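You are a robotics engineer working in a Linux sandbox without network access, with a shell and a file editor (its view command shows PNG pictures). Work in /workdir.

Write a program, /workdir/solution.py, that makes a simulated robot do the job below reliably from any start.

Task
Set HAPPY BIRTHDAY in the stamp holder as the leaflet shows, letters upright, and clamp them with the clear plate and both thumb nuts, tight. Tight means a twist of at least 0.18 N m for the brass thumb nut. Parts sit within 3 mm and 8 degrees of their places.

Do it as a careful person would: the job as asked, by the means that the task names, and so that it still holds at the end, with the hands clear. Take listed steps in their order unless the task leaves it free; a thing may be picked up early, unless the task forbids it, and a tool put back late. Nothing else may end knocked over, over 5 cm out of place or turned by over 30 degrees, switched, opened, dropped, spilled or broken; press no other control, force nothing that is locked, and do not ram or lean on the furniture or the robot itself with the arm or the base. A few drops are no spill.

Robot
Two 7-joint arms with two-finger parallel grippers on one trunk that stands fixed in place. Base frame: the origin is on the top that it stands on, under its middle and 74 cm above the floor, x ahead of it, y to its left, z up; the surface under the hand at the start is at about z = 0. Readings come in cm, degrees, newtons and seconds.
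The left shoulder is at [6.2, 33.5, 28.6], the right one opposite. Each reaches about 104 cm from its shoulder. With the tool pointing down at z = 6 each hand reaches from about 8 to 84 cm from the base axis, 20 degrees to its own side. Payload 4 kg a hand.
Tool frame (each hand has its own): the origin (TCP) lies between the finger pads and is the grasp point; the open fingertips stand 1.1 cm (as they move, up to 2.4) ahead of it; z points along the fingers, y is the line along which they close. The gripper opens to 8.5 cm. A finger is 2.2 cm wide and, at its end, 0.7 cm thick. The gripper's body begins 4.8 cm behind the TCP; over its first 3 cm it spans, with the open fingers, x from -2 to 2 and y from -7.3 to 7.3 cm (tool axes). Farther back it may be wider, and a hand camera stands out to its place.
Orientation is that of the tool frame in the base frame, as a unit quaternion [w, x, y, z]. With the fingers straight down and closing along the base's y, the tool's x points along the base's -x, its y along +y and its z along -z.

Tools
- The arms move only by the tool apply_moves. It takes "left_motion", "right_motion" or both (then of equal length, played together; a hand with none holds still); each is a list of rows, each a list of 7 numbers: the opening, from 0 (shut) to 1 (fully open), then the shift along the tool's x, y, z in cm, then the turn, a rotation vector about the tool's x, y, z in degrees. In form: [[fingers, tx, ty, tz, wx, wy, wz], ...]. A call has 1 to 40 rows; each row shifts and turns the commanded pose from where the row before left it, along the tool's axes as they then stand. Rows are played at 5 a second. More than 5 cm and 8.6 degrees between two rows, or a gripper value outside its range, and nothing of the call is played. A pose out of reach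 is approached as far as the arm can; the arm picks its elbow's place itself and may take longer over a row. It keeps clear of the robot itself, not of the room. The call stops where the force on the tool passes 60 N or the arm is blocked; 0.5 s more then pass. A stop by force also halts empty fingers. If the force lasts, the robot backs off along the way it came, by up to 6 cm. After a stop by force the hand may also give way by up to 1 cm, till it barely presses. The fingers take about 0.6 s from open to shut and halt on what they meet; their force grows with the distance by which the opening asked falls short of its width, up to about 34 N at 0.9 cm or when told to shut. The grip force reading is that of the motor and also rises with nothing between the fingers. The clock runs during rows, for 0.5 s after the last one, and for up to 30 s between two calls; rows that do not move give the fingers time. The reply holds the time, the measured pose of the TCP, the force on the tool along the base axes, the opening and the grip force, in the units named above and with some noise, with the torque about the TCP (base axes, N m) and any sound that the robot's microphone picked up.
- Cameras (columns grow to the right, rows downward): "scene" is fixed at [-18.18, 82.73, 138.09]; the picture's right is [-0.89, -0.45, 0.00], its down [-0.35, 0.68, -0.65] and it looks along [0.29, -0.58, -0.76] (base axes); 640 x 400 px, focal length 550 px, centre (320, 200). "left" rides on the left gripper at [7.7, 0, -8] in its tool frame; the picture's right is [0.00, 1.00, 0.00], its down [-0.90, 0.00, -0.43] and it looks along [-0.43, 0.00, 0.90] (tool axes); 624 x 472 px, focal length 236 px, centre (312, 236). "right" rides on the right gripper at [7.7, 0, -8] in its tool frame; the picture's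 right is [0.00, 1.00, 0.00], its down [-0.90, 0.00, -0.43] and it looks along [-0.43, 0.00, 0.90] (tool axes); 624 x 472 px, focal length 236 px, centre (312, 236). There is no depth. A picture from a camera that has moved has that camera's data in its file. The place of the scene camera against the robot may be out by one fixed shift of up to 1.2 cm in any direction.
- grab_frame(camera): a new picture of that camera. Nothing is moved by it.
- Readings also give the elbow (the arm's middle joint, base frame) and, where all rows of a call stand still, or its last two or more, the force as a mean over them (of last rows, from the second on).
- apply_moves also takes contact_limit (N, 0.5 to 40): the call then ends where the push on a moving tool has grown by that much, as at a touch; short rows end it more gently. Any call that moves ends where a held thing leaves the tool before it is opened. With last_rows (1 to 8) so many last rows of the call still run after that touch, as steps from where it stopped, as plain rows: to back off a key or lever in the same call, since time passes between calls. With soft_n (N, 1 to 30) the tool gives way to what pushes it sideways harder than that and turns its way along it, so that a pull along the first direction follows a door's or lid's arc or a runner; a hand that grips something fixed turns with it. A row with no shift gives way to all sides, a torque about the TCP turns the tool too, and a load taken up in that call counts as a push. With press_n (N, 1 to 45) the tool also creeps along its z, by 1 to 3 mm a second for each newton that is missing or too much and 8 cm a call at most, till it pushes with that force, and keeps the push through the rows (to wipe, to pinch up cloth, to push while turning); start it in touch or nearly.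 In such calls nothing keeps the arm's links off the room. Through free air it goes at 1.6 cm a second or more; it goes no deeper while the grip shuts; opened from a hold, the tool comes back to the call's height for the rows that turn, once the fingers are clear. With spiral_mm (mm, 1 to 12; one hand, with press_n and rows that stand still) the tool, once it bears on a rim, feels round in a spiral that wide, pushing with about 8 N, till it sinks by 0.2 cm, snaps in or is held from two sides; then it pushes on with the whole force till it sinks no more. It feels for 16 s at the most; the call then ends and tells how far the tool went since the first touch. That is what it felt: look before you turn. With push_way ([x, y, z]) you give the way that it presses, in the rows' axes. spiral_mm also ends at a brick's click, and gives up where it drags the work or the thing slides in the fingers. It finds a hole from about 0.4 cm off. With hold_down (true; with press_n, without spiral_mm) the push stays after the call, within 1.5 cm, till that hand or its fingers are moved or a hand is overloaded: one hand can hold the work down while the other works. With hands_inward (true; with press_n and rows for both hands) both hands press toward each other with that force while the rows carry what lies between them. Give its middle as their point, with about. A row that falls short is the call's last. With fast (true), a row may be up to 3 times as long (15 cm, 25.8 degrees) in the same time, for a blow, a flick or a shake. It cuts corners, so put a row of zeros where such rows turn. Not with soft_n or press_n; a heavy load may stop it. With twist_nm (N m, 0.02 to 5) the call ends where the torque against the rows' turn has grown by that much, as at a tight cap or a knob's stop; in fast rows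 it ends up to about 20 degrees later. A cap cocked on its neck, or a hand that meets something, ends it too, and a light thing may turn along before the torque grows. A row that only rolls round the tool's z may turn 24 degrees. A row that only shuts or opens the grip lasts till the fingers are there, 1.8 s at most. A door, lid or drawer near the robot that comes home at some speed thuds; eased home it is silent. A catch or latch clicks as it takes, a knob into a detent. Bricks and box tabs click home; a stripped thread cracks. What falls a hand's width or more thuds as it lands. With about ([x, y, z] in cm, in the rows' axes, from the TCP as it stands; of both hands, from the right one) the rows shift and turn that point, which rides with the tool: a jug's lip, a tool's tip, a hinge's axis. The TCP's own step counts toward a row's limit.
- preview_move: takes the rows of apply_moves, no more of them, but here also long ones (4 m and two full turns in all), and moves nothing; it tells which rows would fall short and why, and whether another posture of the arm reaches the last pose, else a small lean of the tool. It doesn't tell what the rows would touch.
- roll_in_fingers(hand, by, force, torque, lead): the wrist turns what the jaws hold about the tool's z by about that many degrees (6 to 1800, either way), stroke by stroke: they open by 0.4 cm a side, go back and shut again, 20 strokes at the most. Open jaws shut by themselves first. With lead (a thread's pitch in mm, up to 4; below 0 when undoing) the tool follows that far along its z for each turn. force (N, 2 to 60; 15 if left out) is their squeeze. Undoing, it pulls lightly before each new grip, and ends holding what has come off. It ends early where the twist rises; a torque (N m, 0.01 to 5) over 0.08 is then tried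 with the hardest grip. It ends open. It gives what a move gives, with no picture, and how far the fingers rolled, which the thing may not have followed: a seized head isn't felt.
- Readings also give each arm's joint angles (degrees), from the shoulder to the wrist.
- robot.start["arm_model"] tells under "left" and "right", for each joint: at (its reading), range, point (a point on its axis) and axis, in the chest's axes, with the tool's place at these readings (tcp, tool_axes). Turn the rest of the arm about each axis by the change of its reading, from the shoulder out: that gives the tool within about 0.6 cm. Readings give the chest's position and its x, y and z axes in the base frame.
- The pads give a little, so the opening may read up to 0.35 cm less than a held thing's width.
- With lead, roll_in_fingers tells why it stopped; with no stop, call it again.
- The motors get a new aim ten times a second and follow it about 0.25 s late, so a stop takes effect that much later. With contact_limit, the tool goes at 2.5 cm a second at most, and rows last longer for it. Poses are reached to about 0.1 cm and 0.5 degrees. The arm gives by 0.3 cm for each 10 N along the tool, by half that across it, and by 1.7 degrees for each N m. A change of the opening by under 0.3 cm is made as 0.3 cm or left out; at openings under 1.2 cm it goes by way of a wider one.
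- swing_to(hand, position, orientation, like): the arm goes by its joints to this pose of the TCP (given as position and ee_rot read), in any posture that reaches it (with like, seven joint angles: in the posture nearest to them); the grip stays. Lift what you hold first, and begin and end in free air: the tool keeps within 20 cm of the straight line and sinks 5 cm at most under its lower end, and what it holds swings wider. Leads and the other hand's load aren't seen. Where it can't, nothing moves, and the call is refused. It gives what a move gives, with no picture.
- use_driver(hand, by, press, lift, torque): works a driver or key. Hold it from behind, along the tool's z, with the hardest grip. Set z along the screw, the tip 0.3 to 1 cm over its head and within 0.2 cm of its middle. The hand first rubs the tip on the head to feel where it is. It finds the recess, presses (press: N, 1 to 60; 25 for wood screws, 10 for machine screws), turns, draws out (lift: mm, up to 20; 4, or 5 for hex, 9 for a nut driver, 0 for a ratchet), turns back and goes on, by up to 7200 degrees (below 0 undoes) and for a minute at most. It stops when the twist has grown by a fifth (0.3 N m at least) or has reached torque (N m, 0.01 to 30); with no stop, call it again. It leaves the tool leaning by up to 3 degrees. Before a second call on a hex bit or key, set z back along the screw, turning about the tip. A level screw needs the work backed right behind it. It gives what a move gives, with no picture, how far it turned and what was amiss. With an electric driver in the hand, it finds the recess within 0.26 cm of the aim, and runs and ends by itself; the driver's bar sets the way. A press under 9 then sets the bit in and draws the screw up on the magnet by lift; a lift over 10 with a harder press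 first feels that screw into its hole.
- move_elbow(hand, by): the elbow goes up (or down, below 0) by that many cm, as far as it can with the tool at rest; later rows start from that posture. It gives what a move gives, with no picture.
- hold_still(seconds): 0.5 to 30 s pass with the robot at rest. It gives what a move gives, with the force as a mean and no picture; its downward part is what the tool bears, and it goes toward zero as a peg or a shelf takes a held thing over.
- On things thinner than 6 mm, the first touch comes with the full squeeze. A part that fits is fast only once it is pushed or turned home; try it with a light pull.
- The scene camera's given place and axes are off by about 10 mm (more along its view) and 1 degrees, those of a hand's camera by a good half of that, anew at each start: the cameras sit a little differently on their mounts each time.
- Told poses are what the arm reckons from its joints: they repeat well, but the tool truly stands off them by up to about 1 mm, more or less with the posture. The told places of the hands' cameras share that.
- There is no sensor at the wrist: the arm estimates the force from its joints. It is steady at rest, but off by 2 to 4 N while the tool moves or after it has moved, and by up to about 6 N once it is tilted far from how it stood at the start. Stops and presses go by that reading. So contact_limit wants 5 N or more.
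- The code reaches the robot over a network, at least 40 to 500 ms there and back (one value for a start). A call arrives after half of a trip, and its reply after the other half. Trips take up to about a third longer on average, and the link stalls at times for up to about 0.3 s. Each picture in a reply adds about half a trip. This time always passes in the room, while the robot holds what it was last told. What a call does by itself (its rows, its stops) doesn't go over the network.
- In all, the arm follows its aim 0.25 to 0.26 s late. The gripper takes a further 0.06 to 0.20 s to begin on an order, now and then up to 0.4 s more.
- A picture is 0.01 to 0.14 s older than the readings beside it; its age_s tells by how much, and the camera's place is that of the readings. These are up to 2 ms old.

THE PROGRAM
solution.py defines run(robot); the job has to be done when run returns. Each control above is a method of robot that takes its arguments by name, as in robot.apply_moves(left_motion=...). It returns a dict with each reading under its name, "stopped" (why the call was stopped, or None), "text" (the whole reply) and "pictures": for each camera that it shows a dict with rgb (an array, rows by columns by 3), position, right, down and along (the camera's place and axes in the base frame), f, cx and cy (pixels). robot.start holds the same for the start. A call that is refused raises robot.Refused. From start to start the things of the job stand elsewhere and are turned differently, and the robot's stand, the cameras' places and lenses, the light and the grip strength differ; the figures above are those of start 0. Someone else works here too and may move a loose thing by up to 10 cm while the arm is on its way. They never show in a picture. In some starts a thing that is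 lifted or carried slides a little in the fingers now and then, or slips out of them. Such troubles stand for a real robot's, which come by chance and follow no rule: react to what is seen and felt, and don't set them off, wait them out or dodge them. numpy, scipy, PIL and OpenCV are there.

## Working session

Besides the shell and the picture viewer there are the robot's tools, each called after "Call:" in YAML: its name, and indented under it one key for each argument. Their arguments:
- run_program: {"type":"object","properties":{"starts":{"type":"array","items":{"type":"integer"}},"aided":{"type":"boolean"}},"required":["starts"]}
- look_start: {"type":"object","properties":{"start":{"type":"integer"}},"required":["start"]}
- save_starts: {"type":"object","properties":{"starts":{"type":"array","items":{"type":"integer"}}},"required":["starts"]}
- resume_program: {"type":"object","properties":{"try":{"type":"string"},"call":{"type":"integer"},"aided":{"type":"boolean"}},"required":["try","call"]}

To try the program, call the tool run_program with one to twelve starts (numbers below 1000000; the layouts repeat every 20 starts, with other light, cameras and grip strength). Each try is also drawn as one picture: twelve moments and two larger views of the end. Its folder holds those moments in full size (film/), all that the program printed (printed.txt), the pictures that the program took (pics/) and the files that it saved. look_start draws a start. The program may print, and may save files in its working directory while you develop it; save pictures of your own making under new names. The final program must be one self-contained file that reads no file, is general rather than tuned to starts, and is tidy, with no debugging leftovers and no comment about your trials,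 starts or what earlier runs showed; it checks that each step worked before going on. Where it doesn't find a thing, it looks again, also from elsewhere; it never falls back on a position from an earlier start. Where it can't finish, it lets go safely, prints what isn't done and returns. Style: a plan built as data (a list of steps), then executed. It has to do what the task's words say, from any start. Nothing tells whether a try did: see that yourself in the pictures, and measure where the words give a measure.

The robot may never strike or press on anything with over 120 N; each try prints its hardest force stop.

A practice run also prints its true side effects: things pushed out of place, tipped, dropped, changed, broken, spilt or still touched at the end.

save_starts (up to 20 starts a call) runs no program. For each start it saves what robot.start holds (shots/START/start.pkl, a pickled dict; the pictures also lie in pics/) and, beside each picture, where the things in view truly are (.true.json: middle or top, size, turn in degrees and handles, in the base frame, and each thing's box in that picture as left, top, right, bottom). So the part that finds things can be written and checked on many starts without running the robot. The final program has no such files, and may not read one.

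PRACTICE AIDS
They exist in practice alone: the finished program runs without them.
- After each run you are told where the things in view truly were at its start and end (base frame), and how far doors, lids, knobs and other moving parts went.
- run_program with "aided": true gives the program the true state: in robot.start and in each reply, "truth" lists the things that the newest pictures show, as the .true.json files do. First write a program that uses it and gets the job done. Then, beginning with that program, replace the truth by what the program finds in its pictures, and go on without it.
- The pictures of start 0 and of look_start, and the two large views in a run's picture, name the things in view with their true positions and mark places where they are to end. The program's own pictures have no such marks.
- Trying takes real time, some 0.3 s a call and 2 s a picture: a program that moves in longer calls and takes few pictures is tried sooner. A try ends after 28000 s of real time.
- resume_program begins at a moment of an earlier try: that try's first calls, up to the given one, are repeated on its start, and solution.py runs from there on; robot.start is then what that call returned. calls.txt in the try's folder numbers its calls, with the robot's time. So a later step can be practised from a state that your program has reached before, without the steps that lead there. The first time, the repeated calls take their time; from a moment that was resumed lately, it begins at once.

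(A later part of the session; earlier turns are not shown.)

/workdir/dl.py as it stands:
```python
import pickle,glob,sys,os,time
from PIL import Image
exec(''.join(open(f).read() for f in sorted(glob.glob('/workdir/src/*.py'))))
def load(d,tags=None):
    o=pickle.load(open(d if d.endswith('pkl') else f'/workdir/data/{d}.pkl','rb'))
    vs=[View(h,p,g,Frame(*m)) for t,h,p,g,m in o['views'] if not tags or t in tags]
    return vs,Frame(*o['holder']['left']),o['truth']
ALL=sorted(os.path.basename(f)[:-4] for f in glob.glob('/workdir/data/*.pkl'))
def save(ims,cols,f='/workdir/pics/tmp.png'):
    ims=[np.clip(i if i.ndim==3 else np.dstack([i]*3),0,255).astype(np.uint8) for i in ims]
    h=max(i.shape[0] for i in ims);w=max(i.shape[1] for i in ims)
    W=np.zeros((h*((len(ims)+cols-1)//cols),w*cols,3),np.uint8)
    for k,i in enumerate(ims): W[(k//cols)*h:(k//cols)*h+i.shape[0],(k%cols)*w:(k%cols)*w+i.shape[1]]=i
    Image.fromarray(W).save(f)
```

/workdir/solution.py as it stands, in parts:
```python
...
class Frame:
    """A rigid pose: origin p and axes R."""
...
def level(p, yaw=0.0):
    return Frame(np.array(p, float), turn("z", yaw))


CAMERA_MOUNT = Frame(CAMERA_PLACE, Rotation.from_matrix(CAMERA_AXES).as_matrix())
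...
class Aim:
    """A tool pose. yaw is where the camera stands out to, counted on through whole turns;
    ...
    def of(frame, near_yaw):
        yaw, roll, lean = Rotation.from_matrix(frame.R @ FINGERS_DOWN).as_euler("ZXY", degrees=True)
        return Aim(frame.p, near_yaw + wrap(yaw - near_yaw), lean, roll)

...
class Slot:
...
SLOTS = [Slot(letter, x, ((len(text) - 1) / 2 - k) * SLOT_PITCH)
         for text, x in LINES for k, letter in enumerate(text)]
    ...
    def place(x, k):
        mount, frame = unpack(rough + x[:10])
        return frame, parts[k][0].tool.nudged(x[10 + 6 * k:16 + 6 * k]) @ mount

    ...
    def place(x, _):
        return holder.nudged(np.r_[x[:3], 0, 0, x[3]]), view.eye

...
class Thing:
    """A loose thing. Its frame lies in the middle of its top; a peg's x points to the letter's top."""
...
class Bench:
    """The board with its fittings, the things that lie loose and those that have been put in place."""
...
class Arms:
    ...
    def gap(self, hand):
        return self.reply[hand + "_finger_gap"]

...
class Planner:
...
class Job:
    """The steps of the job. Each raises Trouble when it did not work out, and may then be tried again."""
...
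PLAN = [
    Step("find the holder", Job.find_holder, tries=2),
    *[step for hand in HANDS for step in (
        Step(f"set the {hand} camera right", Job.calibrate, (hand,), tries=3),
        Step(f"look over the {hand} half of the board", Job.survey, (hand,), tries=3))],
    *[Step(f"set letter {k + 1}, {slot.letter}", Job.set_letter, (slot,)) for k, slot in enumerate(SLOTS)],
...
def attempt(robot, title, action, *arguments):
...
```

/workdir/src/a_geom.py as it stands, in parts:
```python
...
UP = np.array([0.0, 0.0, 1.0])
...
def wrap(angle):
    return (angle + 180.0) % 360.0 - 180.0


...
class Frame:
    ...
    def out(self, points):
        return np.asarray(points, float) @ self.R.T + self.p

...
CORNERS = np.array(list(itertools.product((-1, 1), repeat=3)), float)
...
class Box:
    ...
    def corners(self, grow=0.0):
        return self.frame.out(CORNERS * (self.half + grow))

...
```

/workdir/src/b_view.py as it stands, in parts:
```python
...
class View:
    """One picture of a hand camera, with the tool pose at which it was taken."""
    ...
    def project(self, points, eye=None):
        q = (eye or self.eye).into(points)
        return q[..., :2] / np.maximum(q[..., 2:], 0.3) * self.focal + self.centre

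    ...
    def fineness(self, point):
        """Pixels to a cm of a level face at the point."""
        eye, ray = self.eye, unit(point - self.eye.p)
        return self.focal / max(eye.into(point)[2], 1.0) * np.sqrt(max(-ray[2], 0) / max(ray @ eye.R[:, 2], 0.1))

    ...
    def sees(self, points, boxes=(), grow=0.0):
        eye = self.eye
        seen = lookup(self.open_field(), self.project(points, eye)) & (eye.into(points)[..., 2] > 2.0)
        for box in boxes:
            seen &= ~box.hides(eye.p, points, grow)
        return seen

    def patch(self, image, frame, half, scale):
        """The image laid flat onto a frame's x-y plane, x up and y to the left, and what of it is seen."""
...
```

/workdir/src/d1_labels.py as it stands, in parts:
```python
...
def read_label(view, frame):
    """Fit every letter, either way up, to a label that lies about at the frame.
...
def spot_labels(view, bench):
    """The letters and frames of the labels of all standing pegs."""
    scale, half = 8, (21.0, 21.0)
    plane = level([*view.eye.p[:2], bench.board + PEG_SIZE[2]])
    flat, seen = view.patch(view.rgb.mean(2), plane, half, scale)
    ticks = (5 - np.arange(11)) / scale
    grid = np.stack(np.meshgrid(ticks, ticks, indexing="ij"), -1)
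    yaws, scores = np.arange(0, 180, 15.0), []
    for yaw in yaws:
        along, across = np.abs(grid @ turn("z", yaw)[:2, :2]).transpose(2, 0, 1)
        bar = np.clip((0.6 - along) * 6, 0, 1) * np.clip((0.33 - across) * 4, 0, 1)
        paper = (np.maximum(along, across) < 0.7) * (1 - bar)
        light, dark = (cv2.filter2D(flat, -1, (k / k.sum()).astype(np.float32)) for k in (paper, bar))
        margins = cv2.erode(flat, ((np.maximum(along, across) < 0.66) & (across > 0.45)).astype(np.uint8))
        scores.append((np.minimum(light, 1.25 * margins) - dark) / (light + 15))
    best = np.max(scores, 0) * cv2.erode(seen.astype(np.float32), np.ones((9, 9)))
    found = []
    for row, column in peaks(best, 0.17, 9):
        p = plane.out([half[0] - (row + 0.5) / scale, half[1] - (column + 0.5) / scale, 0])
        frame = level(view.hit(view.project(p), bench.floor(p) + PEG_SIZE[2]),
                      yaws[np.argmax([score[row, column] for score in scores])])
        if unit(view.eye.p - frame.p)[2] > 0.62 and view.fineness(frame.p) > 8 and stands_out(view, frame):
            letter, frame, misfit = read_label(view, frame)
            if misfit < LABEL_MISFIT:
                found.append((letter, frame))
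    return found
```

```bash
cd /workdir && timeout 570 python3 t_plan.py
```

```text
   fallen letter i peg [24.  18.1 -1.9] -1.0 65
0 [27.  -7.   3.2]
   A [ 21.4 -21.8   2.3] -93 r c0.02 pick y-93 l0 place y-50 l0 g2.6 [ 19.  -22.    2.3]
   H:l0.0 A:l0.0 P:l0.0 P:r0.5 Y:l0.8 B:l0.2 I:- R:l0.8 T:l0.0 H:r0.1 D:l0.8 A:ASIDE0.0 Y:r1.2 plate:l c0.00 pick y-90 l0 place y-90 l0 g3.4 nut:l0.0 nut:l0.2 3.3s
   fallen letter a peg [ 23.8 -16.5  -0.7] 2.0 54
   fallen letter p peg [  4.9 -45.7  -2.4] 137.0 90
1 [22.  -7.   3.2]
   H:l0.1 A:l0.0 P:r0.3 P:- Y:r0.1 B:r0.5 I:l1.0 R:l0.1 T:r0.3 H:r0.2 D:l0.3 A:- Y:l1.6 plate:l c0.00 pick y-90 l0 place y-90 l0 g3.4 nut:l0.0 nut:r0.2 2.4s
2 [27.   3.   3.2]
   H:r0.1 A:r0.2 P:r0.2 P:r0.7 Y:l0.2 B:r0.4 I:l1.5 R:l0.4 T:r0.0 H:l0.1 D:l0.2 A:r0.2 Y:l0.6 plate:r c0.00 pick y90 l0 place y90 l0 g3.4 nut:l0.1 nut:r0.0 3.4s
3 [22.   8.   3.2]
   Y [ 2.9 22.4  2.3] 174 l c0.44 pick y-6 l20 place y-130 l20 g2.6 [19.  18.   2.3]
   H:l0.1 A:r0.1 P:r0.2 P:r0.7 Y:l0.3 B:r0.1 I:l0.1 R:r0.1 T:l0.1 H:r0.2 D:r0.1 A:l0.3 Y:ASIDE0.4 plate:r c0.00 pick y90 l0 place y90 l0 g3.4 nut:r0.1 nut:r0.3 3.0s
4 [22.  -2.   3.2]
   Y [ 0.  34.8  2.3] 144 l c0.75 pick y-36 l20 place y-130 l20 g2.6 [19.  22.   2.3]
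   H:l0.1 A:r0.1 P:l0.1 P:r0.1 Y:l0.2 B:r0.2 I:l0.1 R:r0.2 T:l0.0 H:r0.1 D:l0.6 A:r0.4 Y:ASIDE0.8 plate:r c0.00 pick y90 l0 place y90 l0 g3.4 nut:r0.1 nut:l0.3 2.5s
5 [27.   8.   3.2]
   A [ 22.9 -24.6   0.8] -89 r c1.01 pick y-89 l0 place y-50 l0 g2.1 [ 18.  -30.    2.3]
   H:r0.1 A:r0.5 P:r0.0 P:r0.2 Y:r0.1 B:r0.1 I:l0.1 R:r0.0 T:l0.3 H:l0.2 D:l0.7 A:ASIDE1.0 Y:l0.8 plate:r c0.00 pick y90 l0 place y90 l0 g3.4 nut:r0.1 nut:l0.1 2.9s
   fallen letter y peg [ 4.5 31.4 -0.9] -169.0 90
6 [27.   3.   3.2]
   A [ 20.3 -25.5   2.3] 106 r c0.06 pick y106 l0 place y50 l0 g2.6 [ 19.  -24.    2.3]
   H:r0.1 A:l1.5 P:l0.1 P:r0.6 Y:l0.2 B:r0.7 I:l1.3 R:l0.1 T:r0.1 H:r0.0 D:l0.1 A:ASIDE0.1 Y:- plate:r c0.00 pick y90 l0 place y90 l0 g3.4 nut:l0.1 nut:r0.2 2.9s
7 [22.  -2.   3.2]
   B [  4.1 -20.5   2.3] -27 r c0.19 pick y63 l20 place y65 l20 g2.6 [ 19.  -18.    2.3]
   I [ 0.7 37.9  2.3] -6 l c0.30 pick y-6 l20 place y-25 l20 g2.6 [14.  16.   2.3]
   D [ 4.1 39.3  2.3] -1 l c0.91 pick y-1 l10 place y-50 l10 g2.6 [19.  20.   2.3]
   H:r0.1 A:l0.1 P:l0.1 P:r0.9 Y:l0.1 B:ASIDE0.2 I:ASIDE0.3 R:l0.3 T:l0.2 H:l0.0 D:ASIDE0.9 A:r0.2 Y:l0.3 plate:l c0.00 pick y-90 l0 place y-90 l0 g3.4 nut:l0.0 nut:r0.2 2.6s
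8 [22.   3.   3.2]
   H:l0.1 A:l0.2 P:r0.2 P:r0.2 Y:l0.2 B:r0.2 I:l0.3 R:l0.2 T:l0.1 H:r0.2 D:l0.3 A:- Y:l0.3 plate:l c0.00 pick y-90 l0 place y-90 l0 g3.4 nut:r0.2 nut:r0.2 1.8s
9 [22.  -2.   3.2]
   H:l0.1 A:l0.1 P:r0.2 P:r0.3 Y:l0.1 B:r0.5 I:l0.1 R:l0.3 T:l0.0 H:r1.6 D:l0.1 A:r1.7 Y:r0.5 plate:r c0.00 pick y90 l0 place y90 l0 g3.4 nut:l0.2 nut:r0.2 2.6s
10 [27.   3.   3.2]
   Y [20.8 16.2  2.3] -81 l c0.02 pick y-81 l0 place y-50 l0 g2.6 [19.  18.   2.3]
   H:l0.1 A:r0.0 P:r0.1 P:l0.5 Y:r0.1 B:r0.3 I:l0.5 R:r0.1 T:r0.2 H:r0.2 D:l0.7 A:r0.4 Y:ASIDE0.0 plate:r c0.00 pick y90 l0 place y90 l0 g3.4 nut:l0.1 nut:r0.0 2.9s
   fallen letter p peg [ 4.4 13.6 -0.9] -171.0 90
11 [22.  -2.   3.2]
   H:l0.1 A:r0.1 P:r1.0 P:- Y:l0.2 B:r0.2 I:l0.1 R:l0.2 T:l0.2 H:r0.1 D:l0.2 A:l0.6 Y:r0.4 plate:r c0.00 pick y90 l0 place y90 l0 g3.4 nut:l0.1 nut:r0.2 1.9s
12 [32.  -2.   3.2]
   H:l0.1 A:r0.0 P:r0.1 P:r0.2 Y:l0.1 B:r0.2 I:l0.0 R:l0.1 T:r0.0 H:r0.0 D:l0.7 A:l0.1 Y:l0.4 plate:l c0.00 pick y-90 l0 place y-90 l0 g3.4 nut:l0.0 nut:r0.0 2.0s
13 [22.   3.   3.2]
   H:l0.1 A:r0.2 P:r0.2 P:r0.5 Y:r0.1 B:r0.1 I:l0.5 R:l0.7 T:l0.2 H:r0.1 D:l0.9 A:l0.5 Y:l0.8 plate:l c0.00 pick y-90 l0 place y-90 l0 g3.4 nut:r0.1 nut:r0.1 2.7s
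14 [27.   3.   3.2]
   H:l0.1 A:r0.1 P:r0.1 P:r0.5 Y:l0.2 B:l0.2 I:l0.2 R:l0.3 T:l0.2 H:r0.1 D:l0.6 A:l0.3 Y:l0.2 plate:r c0.00 pick y90 l0 place y90 l0 g3.4 nut:l0.1 nut:r0.2 2.5s
15 [27.  -7.   3.2]
   H:l0.1 A:r0.3 P:r0.3 P:r0.5 Y:r0.7 B:l0.4 I:l0.0 R:r0.2 T:l0.1 H:r0.2 D:- A:l0.6 Y:l0.9 plate:l c0.00 pick y-90 l0 place y-90 l0 g3.4 nut:l0.0 nut:r0.2 2.4s
16 [32.   3.   3.2]
   Y [19.5 -9.6  2.3] -110 r c0.11 pick y70 l10 place y130 l10 g2.6 [ 19.  -10.    2.3]
   H:l0.1 A:l0.5 P:l0.2 P:r0.2 Y:l0.2 B:r0.4 I:l0.1 R:l0.3 T:l0.1 H:r0.1 D:l0.1 A:r0.7 Y:ASIDE0.1 plate:r c0.00 pick y90 l0 place y90 l0 g3.4 nut:l0.0 nut:r0.0 3.6s
17 [32.  -7.   3.2]
   H:l0.0 A:l0.0 P:r0.1 P:r0.5 Y:r0.4 B:r0.2 I:l0.1 R:r0.2 T:r0.5 H:r0.1 D:l0.1 A:r0.3 Y:l0.7 plate:r c0.00 pick y90 l0 place y90 l0 g3.4 nut:l0.0 nut:r0.1 2.4s
18 [27.   3.   3.2]
   H:l0.1 A:l0.3 P:r0.1 P:r0.2 Y:l0.2 B:r0.2 I:l0.1 R:r0.1 T:r0.3 H:r0.1 D:l0.7 A:r0.9 Y:r0.8 plate:r c0.00 pick y90 l0 place y90 l0 g3.4 nut:l0.1 nut:r0.0 2.2s
19 [ 32.  -12.    3.2]
   H:l0.0 A:l0.0 P:l0.0 P:r0.1 Y:l0.1 B:l0.6 I:l0.1 R:l0.1 T:l0.1 H:r0.2 D:l0.1 A:r0.3 Y:r0.1 plate:l c0.00 pick y-90 l0 place y-90 l0 g3.4 nut:l0.0 nut:r0.2 2.2s
```

```bash
cd /workdir && ls runs/010_start0/pics | head -8; ls runs/010_start0/pics | wc -l; du -sh runs/010_start0/*; df -h /workdir | tail -1
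cat > dev_proxy.py <<'EOF'


# ================= development wrapper
import time, pickle, io, sys, base64, traceback, re, copyreg
STATE = None
STOP_AT = None
def _rebuild(name):
    return object.__new__(globals()[name])
class _P(pickle.Pickler):
    def persistent_id(self, o):
        if isinstance(o, Proxy): return 'robot'
        if isinstance(o, type) and globals().get(o.__name__) is o and o.__module__ == Frame.__module__: return 'class ' + o.__name__
        if o is CAMERA_MOUNT: return 'mount'
    def reducer_override(self, o):
        if not isinstance(o, type) and type(o).__module__ == Frame.__module__ and hasattr(o, '__dict__') and not callable(o):
            return (copyreg._reconstructor, (type(o), object, None), dict(vars(o))) if not isinstance(o, Slot) else (Slot, (o.letter, o.x, o.y))
        return NotImplemented
def dumps(o):
    b = io.BytesIO(); _P(b).dump(o); return b.getvalue()
def loads(b, robot=None):
    class U(pickle.Unpickler):
        def persistent_load(self, k):
            return robot if k == 'robot' else CAMERA_MOUNT if k == 'mount' else globals()[k.split()[1]]
    return U(io.BytesIO(b)).load()
class Proxy:
    def __init__(s, robot):
        s.r, s.start, s.Refused, s.n, s.log, s.meta, s.job = robot, robot.start, robot.Refused, 0, open('log.txt', 'w'), [], None
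        s.states = {}
    def say(s, *a):
        print(*a, file=s.log); s.log.flush()
    def __getattr__(s, name):
        f = getattr(s.r, name)
        def call(**k):
            fr, chain = sys._getframe(1), []
            while fr and fr.f_code.co_name not in ('attempt', 'run'):
                chain.append(fr.f_code.co_name); fr = fr.f_back
            who = '<'.join(c for c in chain if c not in ('move', 'go', '<genexpr>', '<listcomp>'))
            hand = k.get('hand') or k.get('camera') or ('left' if 'left_motion' in k else 'right')
            opts = ' '.join('%s=%s' % (a, len(b) if a.endswith('motion') else np.round(b, 2).tolist() if isinstance(b, (list, float)) else b) for a, b in k.items() if a not in ('hand', 'camera'))
            s.n += 1
            try: r = f(**k)
            except s.Refused as e:
                s.say(s.n, name, who, opts, 'REFUSED', e); raise
            if name == 'grab_frame':
                j = s.job
                s.meta.append(dict(n=s.n, hand=hand, who=who, gap=j.arms.gap(hand), truth=r.get('truth'), state=dumps((j.arms.mount[hand], j.load, j.bench, j.holder))))
                s.say(s.n, 'PIC', hand, who, len(s.meta))
            elif name == 'preview_move':
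                if 'fall short' in r['text']: s.say(s.n, 'preview', hand, who, r['text'][:300])
            else:
                w, x, y, z = r[hand + '_ee_rot']; a = Aim.of(Frame(np.array(r[hand + '_position']), Rotation.from_quat([x, y, z, w]).as_matrix()), 0)
                extra = ' | '.join(l for l in r['text'].split('\n') if not re.match(r'(t|left_.*|right_.*|chest .*|truth.*):', l) and l.strip())
                s.say(s.n, 't%.1f' % r['t'], name.replace('apply_moves', 'mv'), who, opts.replace('_motion', ''), '->', np.round(a.p, 2).tolist(), 'y%.1f l%.1f r%.1f' % (a.yaw, a.lean, a.roll), 'g%.2f' % r[hand + '_finger_gap'],
                      'F', np.round(r[hand + '_ft_force'], 1).tolist(), 'J', np.round(r[hand + '_joint angles']).astype(int).tolist(), extra[:400])
                if r.get('truth') is not None: s.truth = r['truth']
            return r
        return call
_attempt, _Job = attempt, Job
def run(robot):
    p = Proxy(robot); t0 = time.process_time(); first = 0
    if STATE:
        first, p.n, job = loads(base64.b64decode(STATE), p)
        if 'left_position' in robot.start: job.arms.reply = robot.start
    else:
        job = Job(p)
    p.job = job
    try:
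        for number, step in enumerate(PLAN):
            if number < first: continue
            if STOP_AT and step.title.startswith(STOP_AT): print('dev stop'); return
            for k in range(step.tries):
                job.arms.reply = {a: b for a, b in job.arms.reply.items() if a != 'pictures'}
                p.states[p.n] = dumps((number, p.n, job)); p.say('==', step.title, 'try', k, 'after call', p.n, 'cpu %.0f' % (time.process_time() - t0))
                if attempt(p, '[%d] ' % p.n + step.title, step.action, job, *step.arguments): break
                p.say('-- trouble')
                any(attempt(p, 'getting clear', job.recover) for _ in range(3))
            else:
                print('Not done:', step.title); return
        print('done, t=%.0f cpu=%.0f' % (job.arms.reply['t'], time.process_time() - t0))
    except Exception:
        print(traceback.format_exc()[-1500:])
    finally:
        p.log.close(); pickle.dump(dict(meta=p.meta, states=p.states), open('meta.pkl', 'wb'))
EOF
cat > dev.sh <<'EOF'
#!/bin/bash
# ./dev.sh [stop title prefix] [run dir] [call]   build with the logging wrapper
cd /workdir; cat src/*.py dev_proxy.py > solution.py
[ -n "$1" ] && echo "STOP_AT = '$1'" >> solution.py
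[ -n "$2" ] && python3 - >> solution.py <<PY
import pickle,base64
print("STATE = %r" % base64.b64encode(pickle.load(open("runs/$2/meta.pkl","rb"))["states"][$3]).decode())
PY
python3 -c "import solution"
EOF
chmod +x dev.sh; ./dev.sh "set letter 4"; python3 - <<'EOF'
import solution as S, pickle
class R:
    class Refused(Exception): pass
    start=pickle.load(open('shots/0/start.pkl','rb'))
import os; os.chdir('/tmp')
p=S.Proxy(R()); j=S.Job(p); j.arms.reply={k:v for k,v in j.arms.reply.items() if k!='pictures'}
j.bench=S.Bench(S.level([1,2,3])); j.planner=S.Planner(j.arms,j.bench); j.place(S.SLOTS[0],S.Thing('H',S.level([1,2,3])))
b=S.dumps((1,2,j)); print(len(b)); k=S.loads(b,p)[2]; print(k.set, k.planner.arms is k.arms, k.arms.robot is p)
EOF
```

```text
000_left.json
000_left.png
000_right.json
000_right.png
000_scene.json
000_scene.png
003_left.json
003_left.png
48
4.0K	runs/010_start0/calls.txt
2.6M	runs/010_start0/film
1.2M	runs/010_start0/film.png
4.0K	runs/010_start0/log.txt
9.2M	runs/010_start0/pics
4.0K	runs/010_start0/printed.txt
32K	runs/010_start0/solution.py
18M	runs/010_start0/views.pkl
/dev/vda        252G  2.1G   80G   3% /
4936
{Slot(letter='H', x=1.9, y=4.0): Thing(name='H', frame=Frame(p=array([1., 2., 3.]), R=array([[1., 0., 0.],
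       [0., 1., 0.],
       [0., 0., 1.]])), rays=[], fineness=0.0)} True True
```

Call:
run_program:
  starts: [12,9,17]
  aided: true

```text
start 12: the program ran to its end; ended at 118 s after 103 calls; force stops 0; side effects: none; picture: runs/011_start12/film.png
truly, at the start (base frame, cm): letter h peg middle [50.8, 18.0, 3.5], turned 69.0 degrees; letter a peg middle [47.1, -36.0, 3.5], turned -101.0 degrees; letter p peg middle [40.8, 11.4, 3.5], turned -169.0 degrees; letter p peg middle [52.8, -5.9, 3.5], turned 121.0 degrees; letter y peg middle [44.1, 33.1, 3.5], turned 41.0 degrees; letter b peg middle [42.8, -23.1, 3.5], turned 110.0 degrees; letter i peg middle [45.4, 20.2, 3.5], turned 91.0 degrees; letter r peg middle [49.4, -2.6, 3.5], turned 3.0 degrees; letter t peg middle [38.2, -2.2, 3.5], turned -160.0 degrees; letter h peg middle [44.4, -28.6, 3.5], turned 172.0 degrees; letter d peg middle [31.2, 36.3, 3.5], turned -96.0 degrees; letter a peg middle [49.2, 14.6, 3.5], turned -28.0 degrees; letter y peg middle [48.7, -12.6, 3.5], turned 65.0 degrees; clamp plate middle [43.5, -2.0, 4.0], turned -90.0 degrees; brass thumb nut middle [49.8, 6.9, 2.4], turned -171.0 degrees; brass thumb nut middle [49.7, -21.6, 2.4], turned -63.0 degrees
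truly, at the end (base frame, cm): letter h peg middle [34.0, 2.1, 3.6], turned 91.0 degrees; letter a peg middle [33.9, 0.0, 3.6], turned -90.0 degrees; letter p peg middle [40.8, 11.4, 3.5], turned -169.0 degrees; letter p peg middle [34.0, -1.9, 3.6], turned -90.0 degrees; letter y peg middle [44.1, 33.1, 3.5], turned 41.0 degrees; letter i peg middle [45.4, 20.2, 3.5], turned 91.0 degrees; letter r peg middle [49.4, -2.6, 3.5], turned 3.0 degrees; letter t peg middle [38.2, -2.2, 3.5], turned -160.0 degrees; letter d peg middle [31.2, 36.3, 3.5], turned -96.0 degrees; letter a peg middle [49.2, 14.6, 3.5], turned -28.0 degrees; letter y peg middle [48.7, -12.6, 3.5], turned 65.0 degrees; clamp plate middle [43.5, -2.0, 4.0], turned -90.0 degrees; brass thumb nut middle [49.8, 6.9, 2.4], turned -171.0 degrees; stamp holder middle [32.0, -2.0, 4.6], turned -90.0 degrees; stamp setting board middle [38.0, -2.0, 1.4], turned -90.0 degrees; letter e peg middle [32.5, 24.2, 3.7], turned -90.0 degrees
solution.py:623: RuntimeWarning: overflow encountered in multiply
  scores.append((np.minimum(light, 1.25 * margins) - dark) / (light + 15))
dev stop

start 9: the program ran to its end; ended at 127 s after 104 calls; force stops 0; side effects: none; picture: runs/011_start9/film.png
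truly, at the start (base frame, cm): letter h peg middle [41.4, 17.9, 3.5], turned 29.0 degrees; letter a peg middle [43.3, -10.5, 3.5], turned 148.0 degrees; letter p peg middle [40.5, 3.5, 3.5], turned 151.0 degrees; letter p peg middle [36.0, -39.0, 3.5], turned -117.0 degrees; letter y peg middle [32.5, 20.5, 3.5], turned -74.0 degrees; letter b peg middle [39.8, -3.2, 3.5], turned 99.0 degrees; letter i peg middle [36.3, 35.5, 3.5], turned -161.0 degrees; letter r peg middle [27.1, -17.0, 3.5], turned 2.0 degrees; letter t peg middle [40.6, 13.4, 3.5], turned -51.0 degrees; letter h peg middle [26.2, -29.4, 3.5], turned -90.0 degrees; letter d peg middle [38.4, 28.3, 3.5], turned -40.0 degrees; letter a peg middle [28.3, -6.8, 3.5], turned -22.0 degrees; letter y peg middle [41.5, -18.7, 3.5], turned 75.0 degrees; clamp plate middle [33.5, -2.0, 4.0], turned -90.0 degrees; brass thumb nut middle [36.5, 17.0, 2.4], turned -90.0 degrees; brass thumb nut middle [33.6, -22.1, 2.4], turned -135.0 degrees
truly, at the end (base frame, cm): letter h peg middle [24.0, 2.0, 3.6], turned 90.0 degrees; letter a peg middle [43.3, -10.5, 3.5], turned 148.0 degrees; letter p peg middle [40.5, 3.5, 3.5], turned 151.0 degrees; letter p peg middle [23.8, -2.1, 3.6], turned -90.0 degrees; letter y peg middle [32.5, 20.5, 3.5], turned -74.0 degrees; letter b peg middle [39.8, -3.2, 3.5], turned 99.0 degrees; letter i peg middle [36.3, 35.5, 3.5], turned -161.0 degrees; letter r peg middle [27.1, -17.0, 3.5], turned 2.0 degrees; letter t peg middle [40.6, 13.4, 3.5], turned -51.0 degrees; letter h peg middle [26.2, -29.4, 3.5], turned -90.0 degrees; letter d peg middle [38.4, 28.3, 3.5], turned -40.0 degrees; letter a peg middle [23.9, 0.0, 3.6], turned -90.0 degrees; letter y peg middle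 [41.5, -18.7, 3.5], turned 75.0 degrees; clamp plate middle [33.5, -2.0, 4.0], turned -90.0 degrees; brass thumb nut middle [36.5, 17.0, 2.4], turned -90.0 degrees; brass thumb nut middle [33.6, -22.1, 2.4], turned -135.0 degrees
solution.py:623: RuntimeWarning: overflow encountered in multiply
  scores.append((np.minimum(light, 1.25 * margins) - dark) / (light + 15))
dev stop

start 17: the program ran to its end; ended at 126 s after 105 calls; force stops 0; side effects: none; picture: runs/011_start17/film.png
truly, at the start (base frame, cm): letter h peg middle [43.0, 13.1, 3.5], turned 29.0 degrees; letter a peg middle [37.8, -45.1, 3.5], turned 53.0 degrees; letter p peg middle [38.2, -6.4, 3.5], turned 111.0 degrees; letter p peg middle [52.7, -35.9, 3.5], turned -46.0 degrees; letter y peg middle [30.9, 31.0, 3.5], turned -176.0 degrees; letter b peg middle [49.1, -14.9, 3.5], turned 139.0 degrees; letter i peg middle [34.2, 28.2, 3.5], turned 169.0 degrees; letter r peg middle [48.7, -19.9, 3.5], turned 81.0 degrees; letter t peg middle [50.7, -5.1, 3.5], turned 168.0 degrees; letter h peg middle [47.5, -39.6, 3.5], turned -86.0 degrees; letter d peg middle [47.7, 21.9, 3.5], turned 73.0 degrees; letter a peg middle [51.6, 14.2, 3.5], turned -90.0 degrees; letter y peg middle [44.8, -26.3, 3.5], turned -4.0 degrees; clamp plate middle [43.5, -7.0, 4.0], turned -90.0 degrees; brass thumb nut middle [45.7, 8.2, 2.4], turned 93.0 degrees; brass thumb nut middle [50.0, 0.7, 2.4], turned -113.0 degrees
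truly, at the end (base frame, cm): letter h peg middle [33.9, -2.9, 3.6], turned 91.0 degrees; letter p peg middle [34.0, -7.0, 3.6], turned -90.0 degrees; letter y peg middle [30.9, 31.0, 3.5], turned -176.0 degrees; letter b peg middle [49.1, -14.9, 3.5], turned 139.0 degrees; letter i peg middle [34.2, 28.2, 3.5], turned 169.0 degrees; letter r peg middle [48.7, -19.9, 3.5], turned 81.0 degrees; letter t peg middle [50.7, -5.1, 3.5], turned 168.0 degrees; letter d peg middle [47.7, 21.9, 3.5], turned 73.0 degrees; letter a peg middle [33.9, -5.0, 3.6], turned -90.0 degrees; letter y peg middle [44.8, -26.3, 3.5], turned -4.0 degrees; clamp plate middle [43.5, -7.0, 4.0], turned -90.0 degrees; brass thumb nut middle [45.7, 8.2, 2.4], turned 93.0 degrees; brass thumb nut middle [50.0, 0.7, 2.4], turned -113.0 degrees; stamp holder middle [32.0, -7.0, 4.6], turned -90.0 degrees; stamp setting board middle [38.0, -7.0, 1.4], turned -90.0 degrees; letter k peg middle [39.5, -28.6, 3.7], turned -90.0 degrees
solution.py:623: RuntimeWarning: overflow encountered in multiply
  scores.append((np.minimum(light, 1.25 * margins) - dark) / (light + 15))
dev stop
```

```bash
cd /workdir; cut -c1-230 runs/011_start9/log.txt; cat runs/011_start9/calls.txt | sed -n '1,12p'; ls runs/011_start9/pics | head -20
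```

```text
== find the holder try 0 after call 0 cpu 0
1 t2.3 mv find_holder right=8 fast=True -> [38.0, -31.95, 28.04] y59.7 l0.1 r-0.2 g8.53 F [-0.8, 1.5, 0.3] J [116, -6, 112, 109, 6, 68, 53] right joints allow a turn about the tool's z of: [230.0, -190.0]
2 t8.2 swing_to straighten<find_holder position=[38.0, -31.95, 28.04] orientation=[0.0, 0.87, 0.5, 0.0] like=[1.69, 15.0, 0.0, 109.4, 0.0, 68.3, 58.23] -> [37.99, -31.91, 28.06] y59.7 l0.1 r-0.1 g8.53 F [0.1, 1.3, 0.4] J [3, 4, 1,
3 t9.7 mv find_holder left=3 fast=True -> [35.0, 2.03, 26.04] y-150.0 l-0.1 r0.2 g8.53 F [1.3, -0.7, -0.2] J [59, 18, 16, 94, -5, 68, 109] left joints allow a turn about the tool's z of: [70.0, -340.0]
4 PIC left look<find_holder 1
== set the left camera right try 0 after call 4 cpu 0
6 t11.8 mv park<travel<calibrate right=4 fast=True -> [35.0, -41.77, 27.18] y59.7 l0.1 r-0.2 g8.53 F [-0.3, 1.2, 1.5] J [-8, 2, 10, 112, 0, 66, 77] right joints allow a turn about the tool's z of: [250.0, -90.0]
7 t13.5 mv travel<calibrate left=5 fast=True -> [24.48, 0.04, 15.2] y-146.1 l-0.2 r-0.1 g8.53 F [0.6, -0.8, -0.5] J [69, 21, 11, 113, -6, 47, 92] left joints allow a turn about the tool's z of: [160.0, -270.0]
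8 PIC left look<calibrate 2
10 t16.1 mv travel<calibrate left=7 fast=True -> [21.74, -3.65, 17.17] y-95.7 l17.9 r0.1 g8.53 F [0.6, -0.4, 0.1] J [100, 38, 46, 93, -16, 74, 44] left joints allow a turn about the tool's z of: [210.0, -70.0]
11 PIC left look<calibrate 3
13 t18.9 mv travel<calibrate left=8 fast=True -> [19.6, 0.09, 14.27] y-35.9 l-21.8 r0.0 g8.53 F [1.0, -1.1, 0.7] J [138, 28, 78, 136, -46, 24, 10] left joints allow a turn about the tool's z of: [270.0, -180.0]
14 PIC left look<calibrate 4
16 t21.9 mv travel<calibrate left=8 fast=True -> [19.25, -2.94, 14.19] y24.2 l0.1 r0.1 g8.53 F [-0.8, -0.1, -0.3] J [118, 42, 77, 114, -47, 64, -45] left joints allow a turn about the tool's z of: [340.0, 0.0]
17 PIC left look<calibrate 5
19 t25.5 mv travel<calibrate left=12 fast=True -> [22.01, -1.65, 12.72] y-105.9 l-0.1 r0.1 g8.53 F [0.4, -0.3, 1.9] J [48, 26, -23, 113, 14, 43, 26] left joints allow a turn about the tool's z of: [200.0, -260.0]
20 PIC left look<calibrate 6
== look over the left half of the board try 0 after call 20 cpu 1
22 t28.7 mv travel<look_from<survey left=7 fast=True -> [33.92, 2.1, 16.22] y-90.0 l0.1 r0.1 g8.53 F [-0.6, 0.3, 0.6] J [34, 26, -19, 104, 10, 52, 32] left joints allow a turn about the tool's z of: [200.0, -280.0]
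23 PIC left look<look<look_from<survey 7
25 t31.2 mv travel<look_from<survey left=5 fast=True -> [33.84, 11.02, 16.22] y-90.0 l0.1 r0.2 g8.53 F [1.0, -0.8, -0.6] J [23, 19, -19, 115, 8, 47, 43] left joints allow a turn about the tool's z of: [200.0, -300.0]
26 PIC left look<look<look_from<survey 8
28 t33.5 mv travel<look_from<survey left=5 fast=True -> [33.87, 20.05, 16.22] y-90.0 l0.1 r0.2 g8.53 F [0.6, -0.7, -1.6] J [10, 13, -18, 123, 6, 44, 59] left joints allow a turn about the tool's z of: [200.0, -330.0]
29 PIC left look<look<look_from<survey 9
31 t35.9 mv travel<look_from<survey left=5 fast=True -> [33.85, 29.03, 16.24] y-90.1 l-0.2 r-0.1 g8.53 F [0.5, 0.3, 0.2] J [-4, 10, -14, 127, 3, 43, 79] left joints allow a turn about the tool's z of: [190.0, -270.0]
32 PIC left look<look<look_from<survey 10
34 t38.1 mv travel<look_from<survey left=5 fast=True -> [33.84, 38.07, 16.2] y-85.5 l-0.2 r-0.1 g8.53 F [0.6, -1.0, -0.2] J [-17, 10, -8, 127, 2, 43, 94] left joints allow a turn about the tool's z of: [170.0, -360.0]
35 PIC left look<look<look_from<survey 11
== set the right camera right try 0 after call 35 cpu 3
37 t40.3 mv park<travel<calibrate left=4 fast=True -> [34.92, 38.0, 27.25] y-59.9 l-0.0 r-0.3 g8.53 F [0.6, 1.3, 0.8] J [-16, 1, -6, 112, 0, 67, 70] left joints allow a turn about the tool's z of: [100.0, -240.0]
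38 t42.7 mv travel<calibrate right=9 fast=True -> [24.25, -3.86, 15.23] y143.4 l-0.1 r-0.3 g8.53 F [0.8, 2.1, 1.0] J [36, 20, -27, 118, 13, 45, 72] right joints allow a turn about the tool's z of: [310.0, -170.0]
39 PIC right look<calibrate 12
41 t45.4 mv travel<calibrate right=7 fast=True -> [21.82, 0.08, 17.19] y93.6 l18.0 r-0.0 g8.53 F [1.0, 1.3, 1.4] J [77, 29, 10, 99, 3, 70, 24] right joints allow a turn about the tool's z of: [210.0, -210.0]
42 PIC right look<calibrate 13
44 t48.7 mv travel<calibrate right=8 fast=True -> [19.49, -3.62, 14.23] y33.3 l-21.6 r-0.1 g8.53 F [-0.9, 0.3, 0.9] J [129, 14, 59, 140, 5, 15, -44] right joints allow a turn about the tool's z of: [210.0, -270.0]
45 PIC right look<calibrate 14
47 t51.4 mv travel<calibrate right=8 fast=True -> [19.33, -0.56, 14.27] y-26.7 l-0.1 r-0.2 g8.53 F [-0.1, 0.4, 1.2] J [107, 25, 53, 120, -27, 48, -64] right joints allow a turn about the tool's z of: [110.0, -350.0]
48 PIC right look<calibrate 15
50 t54.9 mv travel<calibrate right=12 fast=True -> [21.95, -1.99, 12.66] y103.4 l0.3 r-0.1 g8.53 F [0.5, 1.7, 2.3] J [32, 27, -41, 119, 26, 44, 14] right joints allow a turn about the tool's z of: [270.0, -210.0]
51 PIC right look<calibrate 16
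== look over the right half of the board try 0 after call 51 cpu 4
53 t58.2 mv travel<look_from<survey right=7 fast=True -> [33.96, -6.04, 16.16] y90.3 l-0.2 r-0.0 g8.53 F [-1.2, 1.3, 0.3] J [16, 26, -38, 109, 20, 52, 26] right joints allow a turn about the tool's z of: [290.0, -200.0]
54 PIC right look<look<look_from<survey 17
56 t60.5 mv travel<look_from<survey right=5 fast=True -> [33.86, -15.04, 16.15] y89.8 l0.0 r0.0 g8.53 F [0.6, 2.7, 1.4] J [1, 20, -40, 119, 17, 47, 39] right joints allow a turn about the tool's z of: [240.0, -200.0]
57 PIC right look<look<look_from<survey 18
59 t62.9 mv travel<look_from<survey right=5 fast=True -> [33.93, -24.04, 16.15] y89.8 l0.0 r0.0 g8.53 F [-0.7, 1.2, 1.6] J [-16, 15, -40, 125, 13, 45, 57] right joints allow a turn about the tool's z of: [250.0, -190.0]
60 PIC right look<look<look_from<survey 19
62 t65.2 mv travel<look_from<survey right=5 fast=True -> [33.91, -33.01, 16.14] y89.8 l0.0 r0.0 g8.53 F [-0.5, 1.6, 1.6] J [-33, 12, -38, 127, 11, 44, 78] right joints allow a turn about the tool's z of: [270.0, -180.0]
63 PIC right look<look<look_from<survey 20
65 t67.5 mv travel<look_from<survey right=5 fast=True -> [33.95, -42.07, 16.14] y76.6 l0.0 r0.0 g8.53 F [1.5, 1.9, 0.4] J [-44, 13, -30, 125, 9, 44, 84] right joints allow a turn about the tool's z of: [280.0, -170.0]
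66 PIC right look<look<look_from<survey 21
== set letter 1, H try 0 after call 66 cpu 5
67 t69.5 mv park<take<set_letter right=4 fast=True -> [34.99, -42.01, 27.16] y60.1 l0.1 r0.1 g8.53 F [0.4, 1.0, -0.4] J [-45, 3, -29, 111, 2, 67, 76] right joints allow a turn about the tool's z of: [250.0, -100.0]
69 t71.7 mv travel<take<set_letter left=7 fast=True -> [41.34, 17.98, 9.57] y-60.6 l0.0 r-0.2 g2.65 F [1.0, 0.8, 0.1] J [14, 29, -12, 115, 9, 37, 29] left joints allow a turn about the tool's z of: [200.0, -280.0]
70 PIC left look<look<take<set_letter 22
71 t74.4 mv take<set_letter left=5 contact_limit=9 -> [41.31, 18.04, 6.1] y-60.6 l0.2 r-0.1 g2.65 F [0.4, -0.7, 0.9] J [15, 33, -10, 117, 11, 31, 27] left joints allow a turn about the tool's z of: [200.0, -280.0]
72 t75.6 mv grip<take<set_letter left=1 -> [41.32, 18.04, 6.1] y-60.6 l0.2 r-0.1 g1.48 F [0.4, -0.7, 1.1] J [15, 33, -10, 117, 11, 31, 27] left joints allow a turn about the tool's z of: [200.0, -280.0]
73 t77.1 mv take<set_letter left=3 contact_limit=20 -> [41.4, 17.99, 8.12] y-60.6 l0.0 r-0.2 g1.48 F [0.4, -0.2, -0.8] J [15, 30, -11, 116, 10, 35, 28] left joints allow a turn about the tool's z of: [200.0, -280.0]
74 t80.6 mv travel<bring<set_letter left=14 -> [23.86, 2.06, 10.8] y0.3 l-0.2 r0.1 g1.48 F [-0.3, -0.1, -1.5] J [74, 24, 18, 120, -12, 37, -48] left joints allow a turn about the tool's z of: [310.0, -170.0]
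75 PIC left look<bring<set_letter 23
76 t84.3 mv lower<seat<set_letter left=11 contact_limit=7 -> [23.82, 2.0, 6.27] y0.2 l-0.2 r0.1 g1.48 F [-0.3, 0.8, 2.5] J [71, 30, 15, 123, -15, 29, -45] left joints allow a turn about the tool's z of: [300.0, -170.0]
77 t85.7 mv grip<release<set_letter left=1 -> [23.79, 2.05, 6.13] y0.3 l-0.2 r0.1 g2.60 F [-0.1, 0.1, 0.3] J [71, 30, 15, 123, -15, 28, -45] left joints allow a turn about the tool's z of: [300.0, -170.0]
78 t87.0 mv release<set_letter left=3 -> [23.77, 2.01, 9.62] y0.3 l-0.2 r-0.0 g2.60 F [0.0, -0.2, -1.0] J [73, 26, 17, 121, -12, 35, -48] left joints allow a turn about the tool's z of: [300.0, -170.0]
79 PIC left look<set_letter 24
== set letter 2, A try 0 after call 79 cpu 5
81 t90.0 mv travel<take<set_letter left=7 fast=True -> [28.23, -6.82, 9.45] y-22.5 l0.2 r-0.2 g2.60 F [-0.6, -1.0, 0.0] J [69, 35, 12, 102, -10, 44, -29] left joints allow a turn about the tool's z of: [270.0, -190.0]
82 PIC left look<look<take<set_letter 25
83 t92.8 mv take<set_letter left=5 contact_limit=9 -> [28.26, -6.82, 6.14] y-22.0 l-0.1 r0.2 g2.60 F [1.0, -2.1, -0.7] J [68, 38, 12, 103, -11, 39, -29] left joints allow a turn about the tool's z of: [270.0, -190.0]
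84 t94.0 mv grip<take<set_letter left=1 -> [28.27, -6.81, 6.24] y-22.0 l-0.1 r0.2 g1.51 F [0.8, -2.4, -0.5] J [69, 38, 12, 103, -11, 40, -29] left joints allow a turn about the tool's z of: [270.0, -190.0]
85 t95.5 mv take<set_letter left=3 contact_limit=20 -> [28.31, -6.74, 8.29] y-22.0 l0.1 r-0.2 g1.48 F [0.5, -1.7, -1.1] J [68, 36, 12, 103, -10, 42, -29] left joints allow a turn about the tool's z of: [270.0, -190.0]
86 t99.2 mv travel<bring<set_letter left=15 -> [23.8, 0.15, 10.86] y-89.8 l0.1 r0.1 g1.48 F [0.6, -1.0, -0.4] J [58, 26, -4, 116, 3, 38, 25] left joints allow a turn about the tool's z of: [210.0, -250.0]
87 PIC left look<bring<set_letter 26
88 t102.9 mv lower<seat<set_letter left=12 contact_limit=7 -> [23.9, 0.1, 6.4] y-89.8 l0.1 r0.1 g1.48 F [0.0, -0.8, 5.9] J [58, 31, -4, 119, 4, 30, 24] left joints allow a turn about the tool's z of: [210.0, -260.0]
89 t104.4 mv grip<release<set_letter left=1 -> [23.89, 0.12, 6.39] y-89.8 l0.2 r0.1 g2.60 F [0.0, -2.1, -1.2] J [58, 31, -4, 119, 4, 30, 24] left joints allow a turn about the tool's z of: [210.0, -260.0]
90 t105.6 mv release<set_letter left=3 -> [23.88, 0.06, 9.58] y-89.8 l0.1 r0.1 g2.60 F [0.4, -1.8, -1.3] J [58, 27, -5, 117, 4, 36, 25] left joints allow a turn about the tool's z of: [210.0, -260.0]
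91 PIC left look<set_letter 27
== set letter 3, P try 0 after call 91 cpu 6
92 t108.8 mv park<take<set_letter left=10 fast=True -> [34.81, 38.18, 27.13] y-59.9 l-0.1 r-0.1 g2.60 F [-0.3, -1.6, -0.8] J [12, 0, 23, 114, 0, 66, 71] left joints allow a turn about the tool's z of: [100.0, -240.0]
94 t110.9 mv travel<take<set_letter right=5 fast=True -> [36.12, -38.79, 10.21] y62.4 l10.1 r-0.1 g2.65 F [-0.4, 1.7, 1.4] J [-21, 25, -25, 125, 30, 41, 36] right joints allow a turn about the tool's z of: [330.0, -190.0]
95 PIC right look<look<take<set_letter 28
96 t113.7 mv take<set_letter right=6 contact_limit=9 -> [36.13, -38.7, 6.19] y63.3 l10.1 r0.0 g2.65 F [0.9, 2.3, 2.0] J [-17, 31, -20, 128, 36, 34, 30] right joints allow a turn about the tool's z of: [320.0, -180.0]
97 t115.0 mv grip<take<set_letter right=1 -> [36.13, -38.69, 6.21] y63.3 l10.1 r0.0 g1.48 F [0.9, 2.3, 2.3] J [-17, 30, -20, 128, 36, 34, 30] right joints allow a turn about the tool's z of: [320.0, -180.0]
98 t116.6 mv take<set_letter right=3 contact_limit=20 -> [36.2, -38.72, 8.24] y63.3 l10.1 r0.0 g1.48 F [-0.1, 0.6, 0.2] J [-19, 28, -23, 126, 33, 38, 34] right joints allow a turn about the tool's z of: [320.0, -180.0]
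99 t120.3 mv travel<bring<set_letter right=15 -> [23.8, -1.79, 10.9] y90.0 l9.8 r-0.1 g1.48 F [-0.3, 1.5, 0.6] J [37, 35, -39, 110, 30, 55, -2] right joints allow a turn about the tool's z of: [240.0, -220.0]
100 PIC right look<bring<set_letter 29
101 t124.3 mv lower<seat<set_letter right=12 contact_limit=7 -> [23.78, -1.77, 6.38] y90.1 l9.8 r-0.1 g1.48 F [1.1, 1.8, 2.2] J [39, 40, -36, 112, 35, 49, -7] right joints allow a turn about the tool's z of: [250.0, -220.0] | stop
102 t125.4 mv grip<release<set_letter right=1 -> [23.78, -1.77, 6.37] y90.1 l9.8 r-0.1 g2.60 F [0.7, 1.4, 1.8] J [39, 40, -36, 112, 35, 49, -7] right joints allow a turn about the tool's z of: [250.0, -220.0]
103 t126.8 mv release<set_letter right=4 -> [23.8, -1.85, 10.48] y90.0 l9.8 r-0.1 g2.60 F [-0.2, 1.6, 1.7] J [37, 36, -39, 110, 31, 55, -3] right joints allow a turn about the tool's z of: [240.0, -220.0]
104 PIC right look<set_letter 30
1 2.3 s apply_moves
2 8.2 s swing_to
3 9.7 s apply_moves
4 9.8 s grab_frame
5 10.4 s preview_move
6 11.8 s apply_moves
7 13.5 s apply_moves
8 13.7 s grab_frame
9 13.9 s preview_move
10 16.1 s apply_moves
11 16.3 s grab_frame
12 16.6 s preview_move
000_left.json
000_left.png
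000_right.json
000_right.png
000_scene.json
000_scene.png
005_left.json
005_left.png
010_left.json
010_left.png
013_left.json
013_left.png
017_left.json
017_left.png
020_left.json
020_left.png
024_left.json
024_left.png
027_left.json
027_left.png
```

```bash
cd /workdir && python3 - <<'EOF'
import re
s=open('dev_proxy.py').read()
s=s.replace("""(t|left_.*|right_.*|chest .*|truth.*):'""","""(t|left.*|right.*|chest .*|truth.*):'""").replace("'J', np.round(r[hand + '_joint angles']).astype(int).tolist(), extra[:400])","extra[:400], 'J', *np.round(r[hand + '_joint angles']).astype(int).tolist())")
open('dev_proxy.py','w').write(s)
s=open('src/d1_labels.py').read()
s=s.replace("""        margins = cv2.erode(flat, ((np.maximum(along, across) < 0.66) & (across > 0.45)).astype(np.uint8))""","""        margin = (np.maximum(along, across) < 0.66) & (across > 0.45)
        margins = cv2.erode(flat, margin.astype(np.uint8), borderType=cv2.BORDER_REPLICATE)""")
open('src/d1_labels.py','w').write(s)
EOF
cat > rl.py <<'EOF'
"""load the pictures of a run made with dev_proxy"""
import pickle,glob,sys,os,time,json,types
from PIL import Image
exec(''.join(open(f).read() for f in sorted(glob.glob('/workdir/src/*.py'))+['/workdir/dev_proxy.py']))
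def save(ims,cols,f='/workdir/pics/tmp.png'):
    ims=[np.clip(i if i.ndim==3 else np.dstack([i]*3),0,255).astype(np.uint8) for i in ims]
    h=max(i.shape[0] for i in ims);w=max(i.shape[1] for i in ims)
    W=np.zeros((h*((len(ims)+cols-1)//cols),w*cols,3),np.uint8)
    for k,i in enumerate(ims): W[(k//cols)*h:(k//cols)*h+i.shape[0],(k%cols)*w:(k%cols)*w+i.shape[1]]=i
    Image.fromarray(W).save(f)
def shots(d,who=None,ns=None):
    d='/workdir/runs/'+d; M=pickle.load(open(d+'/meta.pkl','rb'))['meta']
    files=[f for f in sorted(glob.glob(d+'/pics/*.png'),key=lambda f:int(os.path.basename(f).split('_')[0])) if not os.path.basename(f).startswith('000')][-len(M):]
    assert len(files)==len(M),(len(files),len(M))
    for m,f in zip(M,files):
        if (who and who not in m['who']) or (ns and m['n'] not in ns): continue
        j=json.load(open(f[:-3]+'json')); j['rgb']=np.array(Image.open(f).convert('RGB'))
        mount,load,bench,holder=loads(m['state'])
        yield types.SimpleNamespace(n=m['n'],who=m['who'],view=View(m['hand'],j,m['gap'],mount),load=load,bench=bench,holder=holder,truth=m['truth'],file=f,pic=j)
def crop(v,p,size=70,z=3):
    u=v.project(np.asarray(p)); im=cv2.resize(cv2.getRectSubPix(v.rgb,(size,size),tuple(map(float,u))),None,fx=z,fy=z,interpolation=cv2.INTER_CUBIC)
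    return im,(lambda P:((v.project(P)-u+size/2)*z))
def draw(im,to,boxes,col=(0,255,0)):
    for b in boxes:
        c=to(b.corners())
        for i in range(8):
            for k in (1,2,4):
                if not i&k: cv2.line(im,tuple(np.round(c[i]).astype(int).tolist()),tuple(np.round(c[i|k]).astype(int).tolist()),col,1)
EOF
cat runs/011_start9/pics/005_left.json | head -c 600; echo
cat > t_hi.py <<'EOF'
from rl import *
ims=[]
for d in ['011_start9','011_start12','011_start17']:
    for s in shots(d):
        if 'calibrate' in s.who or not s.truth or s.bench is None: continue
        v=s.view
        for t in s.truth:
            if t['name'] in('letter h peg','letter i peg') and t['tilt']<3:
                f=level(np.array(t['centre'])+2*UP,t['yaw']+90)
                if v.fineness(f.p)<15 or not v.sees(f.out(CORNERS[::2]*(.7,.7,0))).all(): continue
                L,g,m=read_label(v,f)
                if m>0.3: continue
                if abs(wrap(g.yaw-f.yaw))>90: g2=g@level([0,0,0],180)
                else: g2=g
                print(d,s.n,t['name'][7],L,'fine %.0f'%v.fineness(f.p),'flip' if g2 is not g else 'ok','%.2f'%m)
                im,_=v.patch(v.rgb,g2,(1.1,1.1),70); ims.append(im)
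save(ims[:40],8)
EOF
python3 t_hi.py
```

```text
{"position": [28.27, -1.81, 34.04], "right": [-0.4989, 0.8666, -0.0032], "down": [0.7823, 0.4519, 0.4287], "along": [0.373, 0.2114, -0.9034], "f": 235.5, "cx": 312.0, "cy": 236.0, "age_s": 0.026}
011_start9 32 h H fine 16 ok 0.12
011_start9 66 h H fine 16 ok 0.14
011_start9 70 h H fine 15 ok 0.14
011_start9 79 h H fine 15 ok 0.18
011_start9 95 h H fine 18 ok 0.15
011_start9 100 h H fine 18 ok 0.15
011_start9 104 h H fine 18 ok 0.15
011_start12 31 h H fine 16 ok 0.12
011_start12 82 h H fine 21 ok 0.16
011_start12 87 h H fine 16 ok 0.15
011_start12 91 h H fine 17 ok 0.22
011_start12 99 h H fine 17 ok 0.24
011_start12 103 h H fine 19 ok 0.14
011_start17 32 h H fine 17 ok 0.10
011_start17 70 h H fine 15 ok 0.13
011_start17 79 h H fine 15 ok 0.14
011_start17 101 h H fine 17 ok 0.22
011_start17 105 h H fine 18 ok 0.17
```

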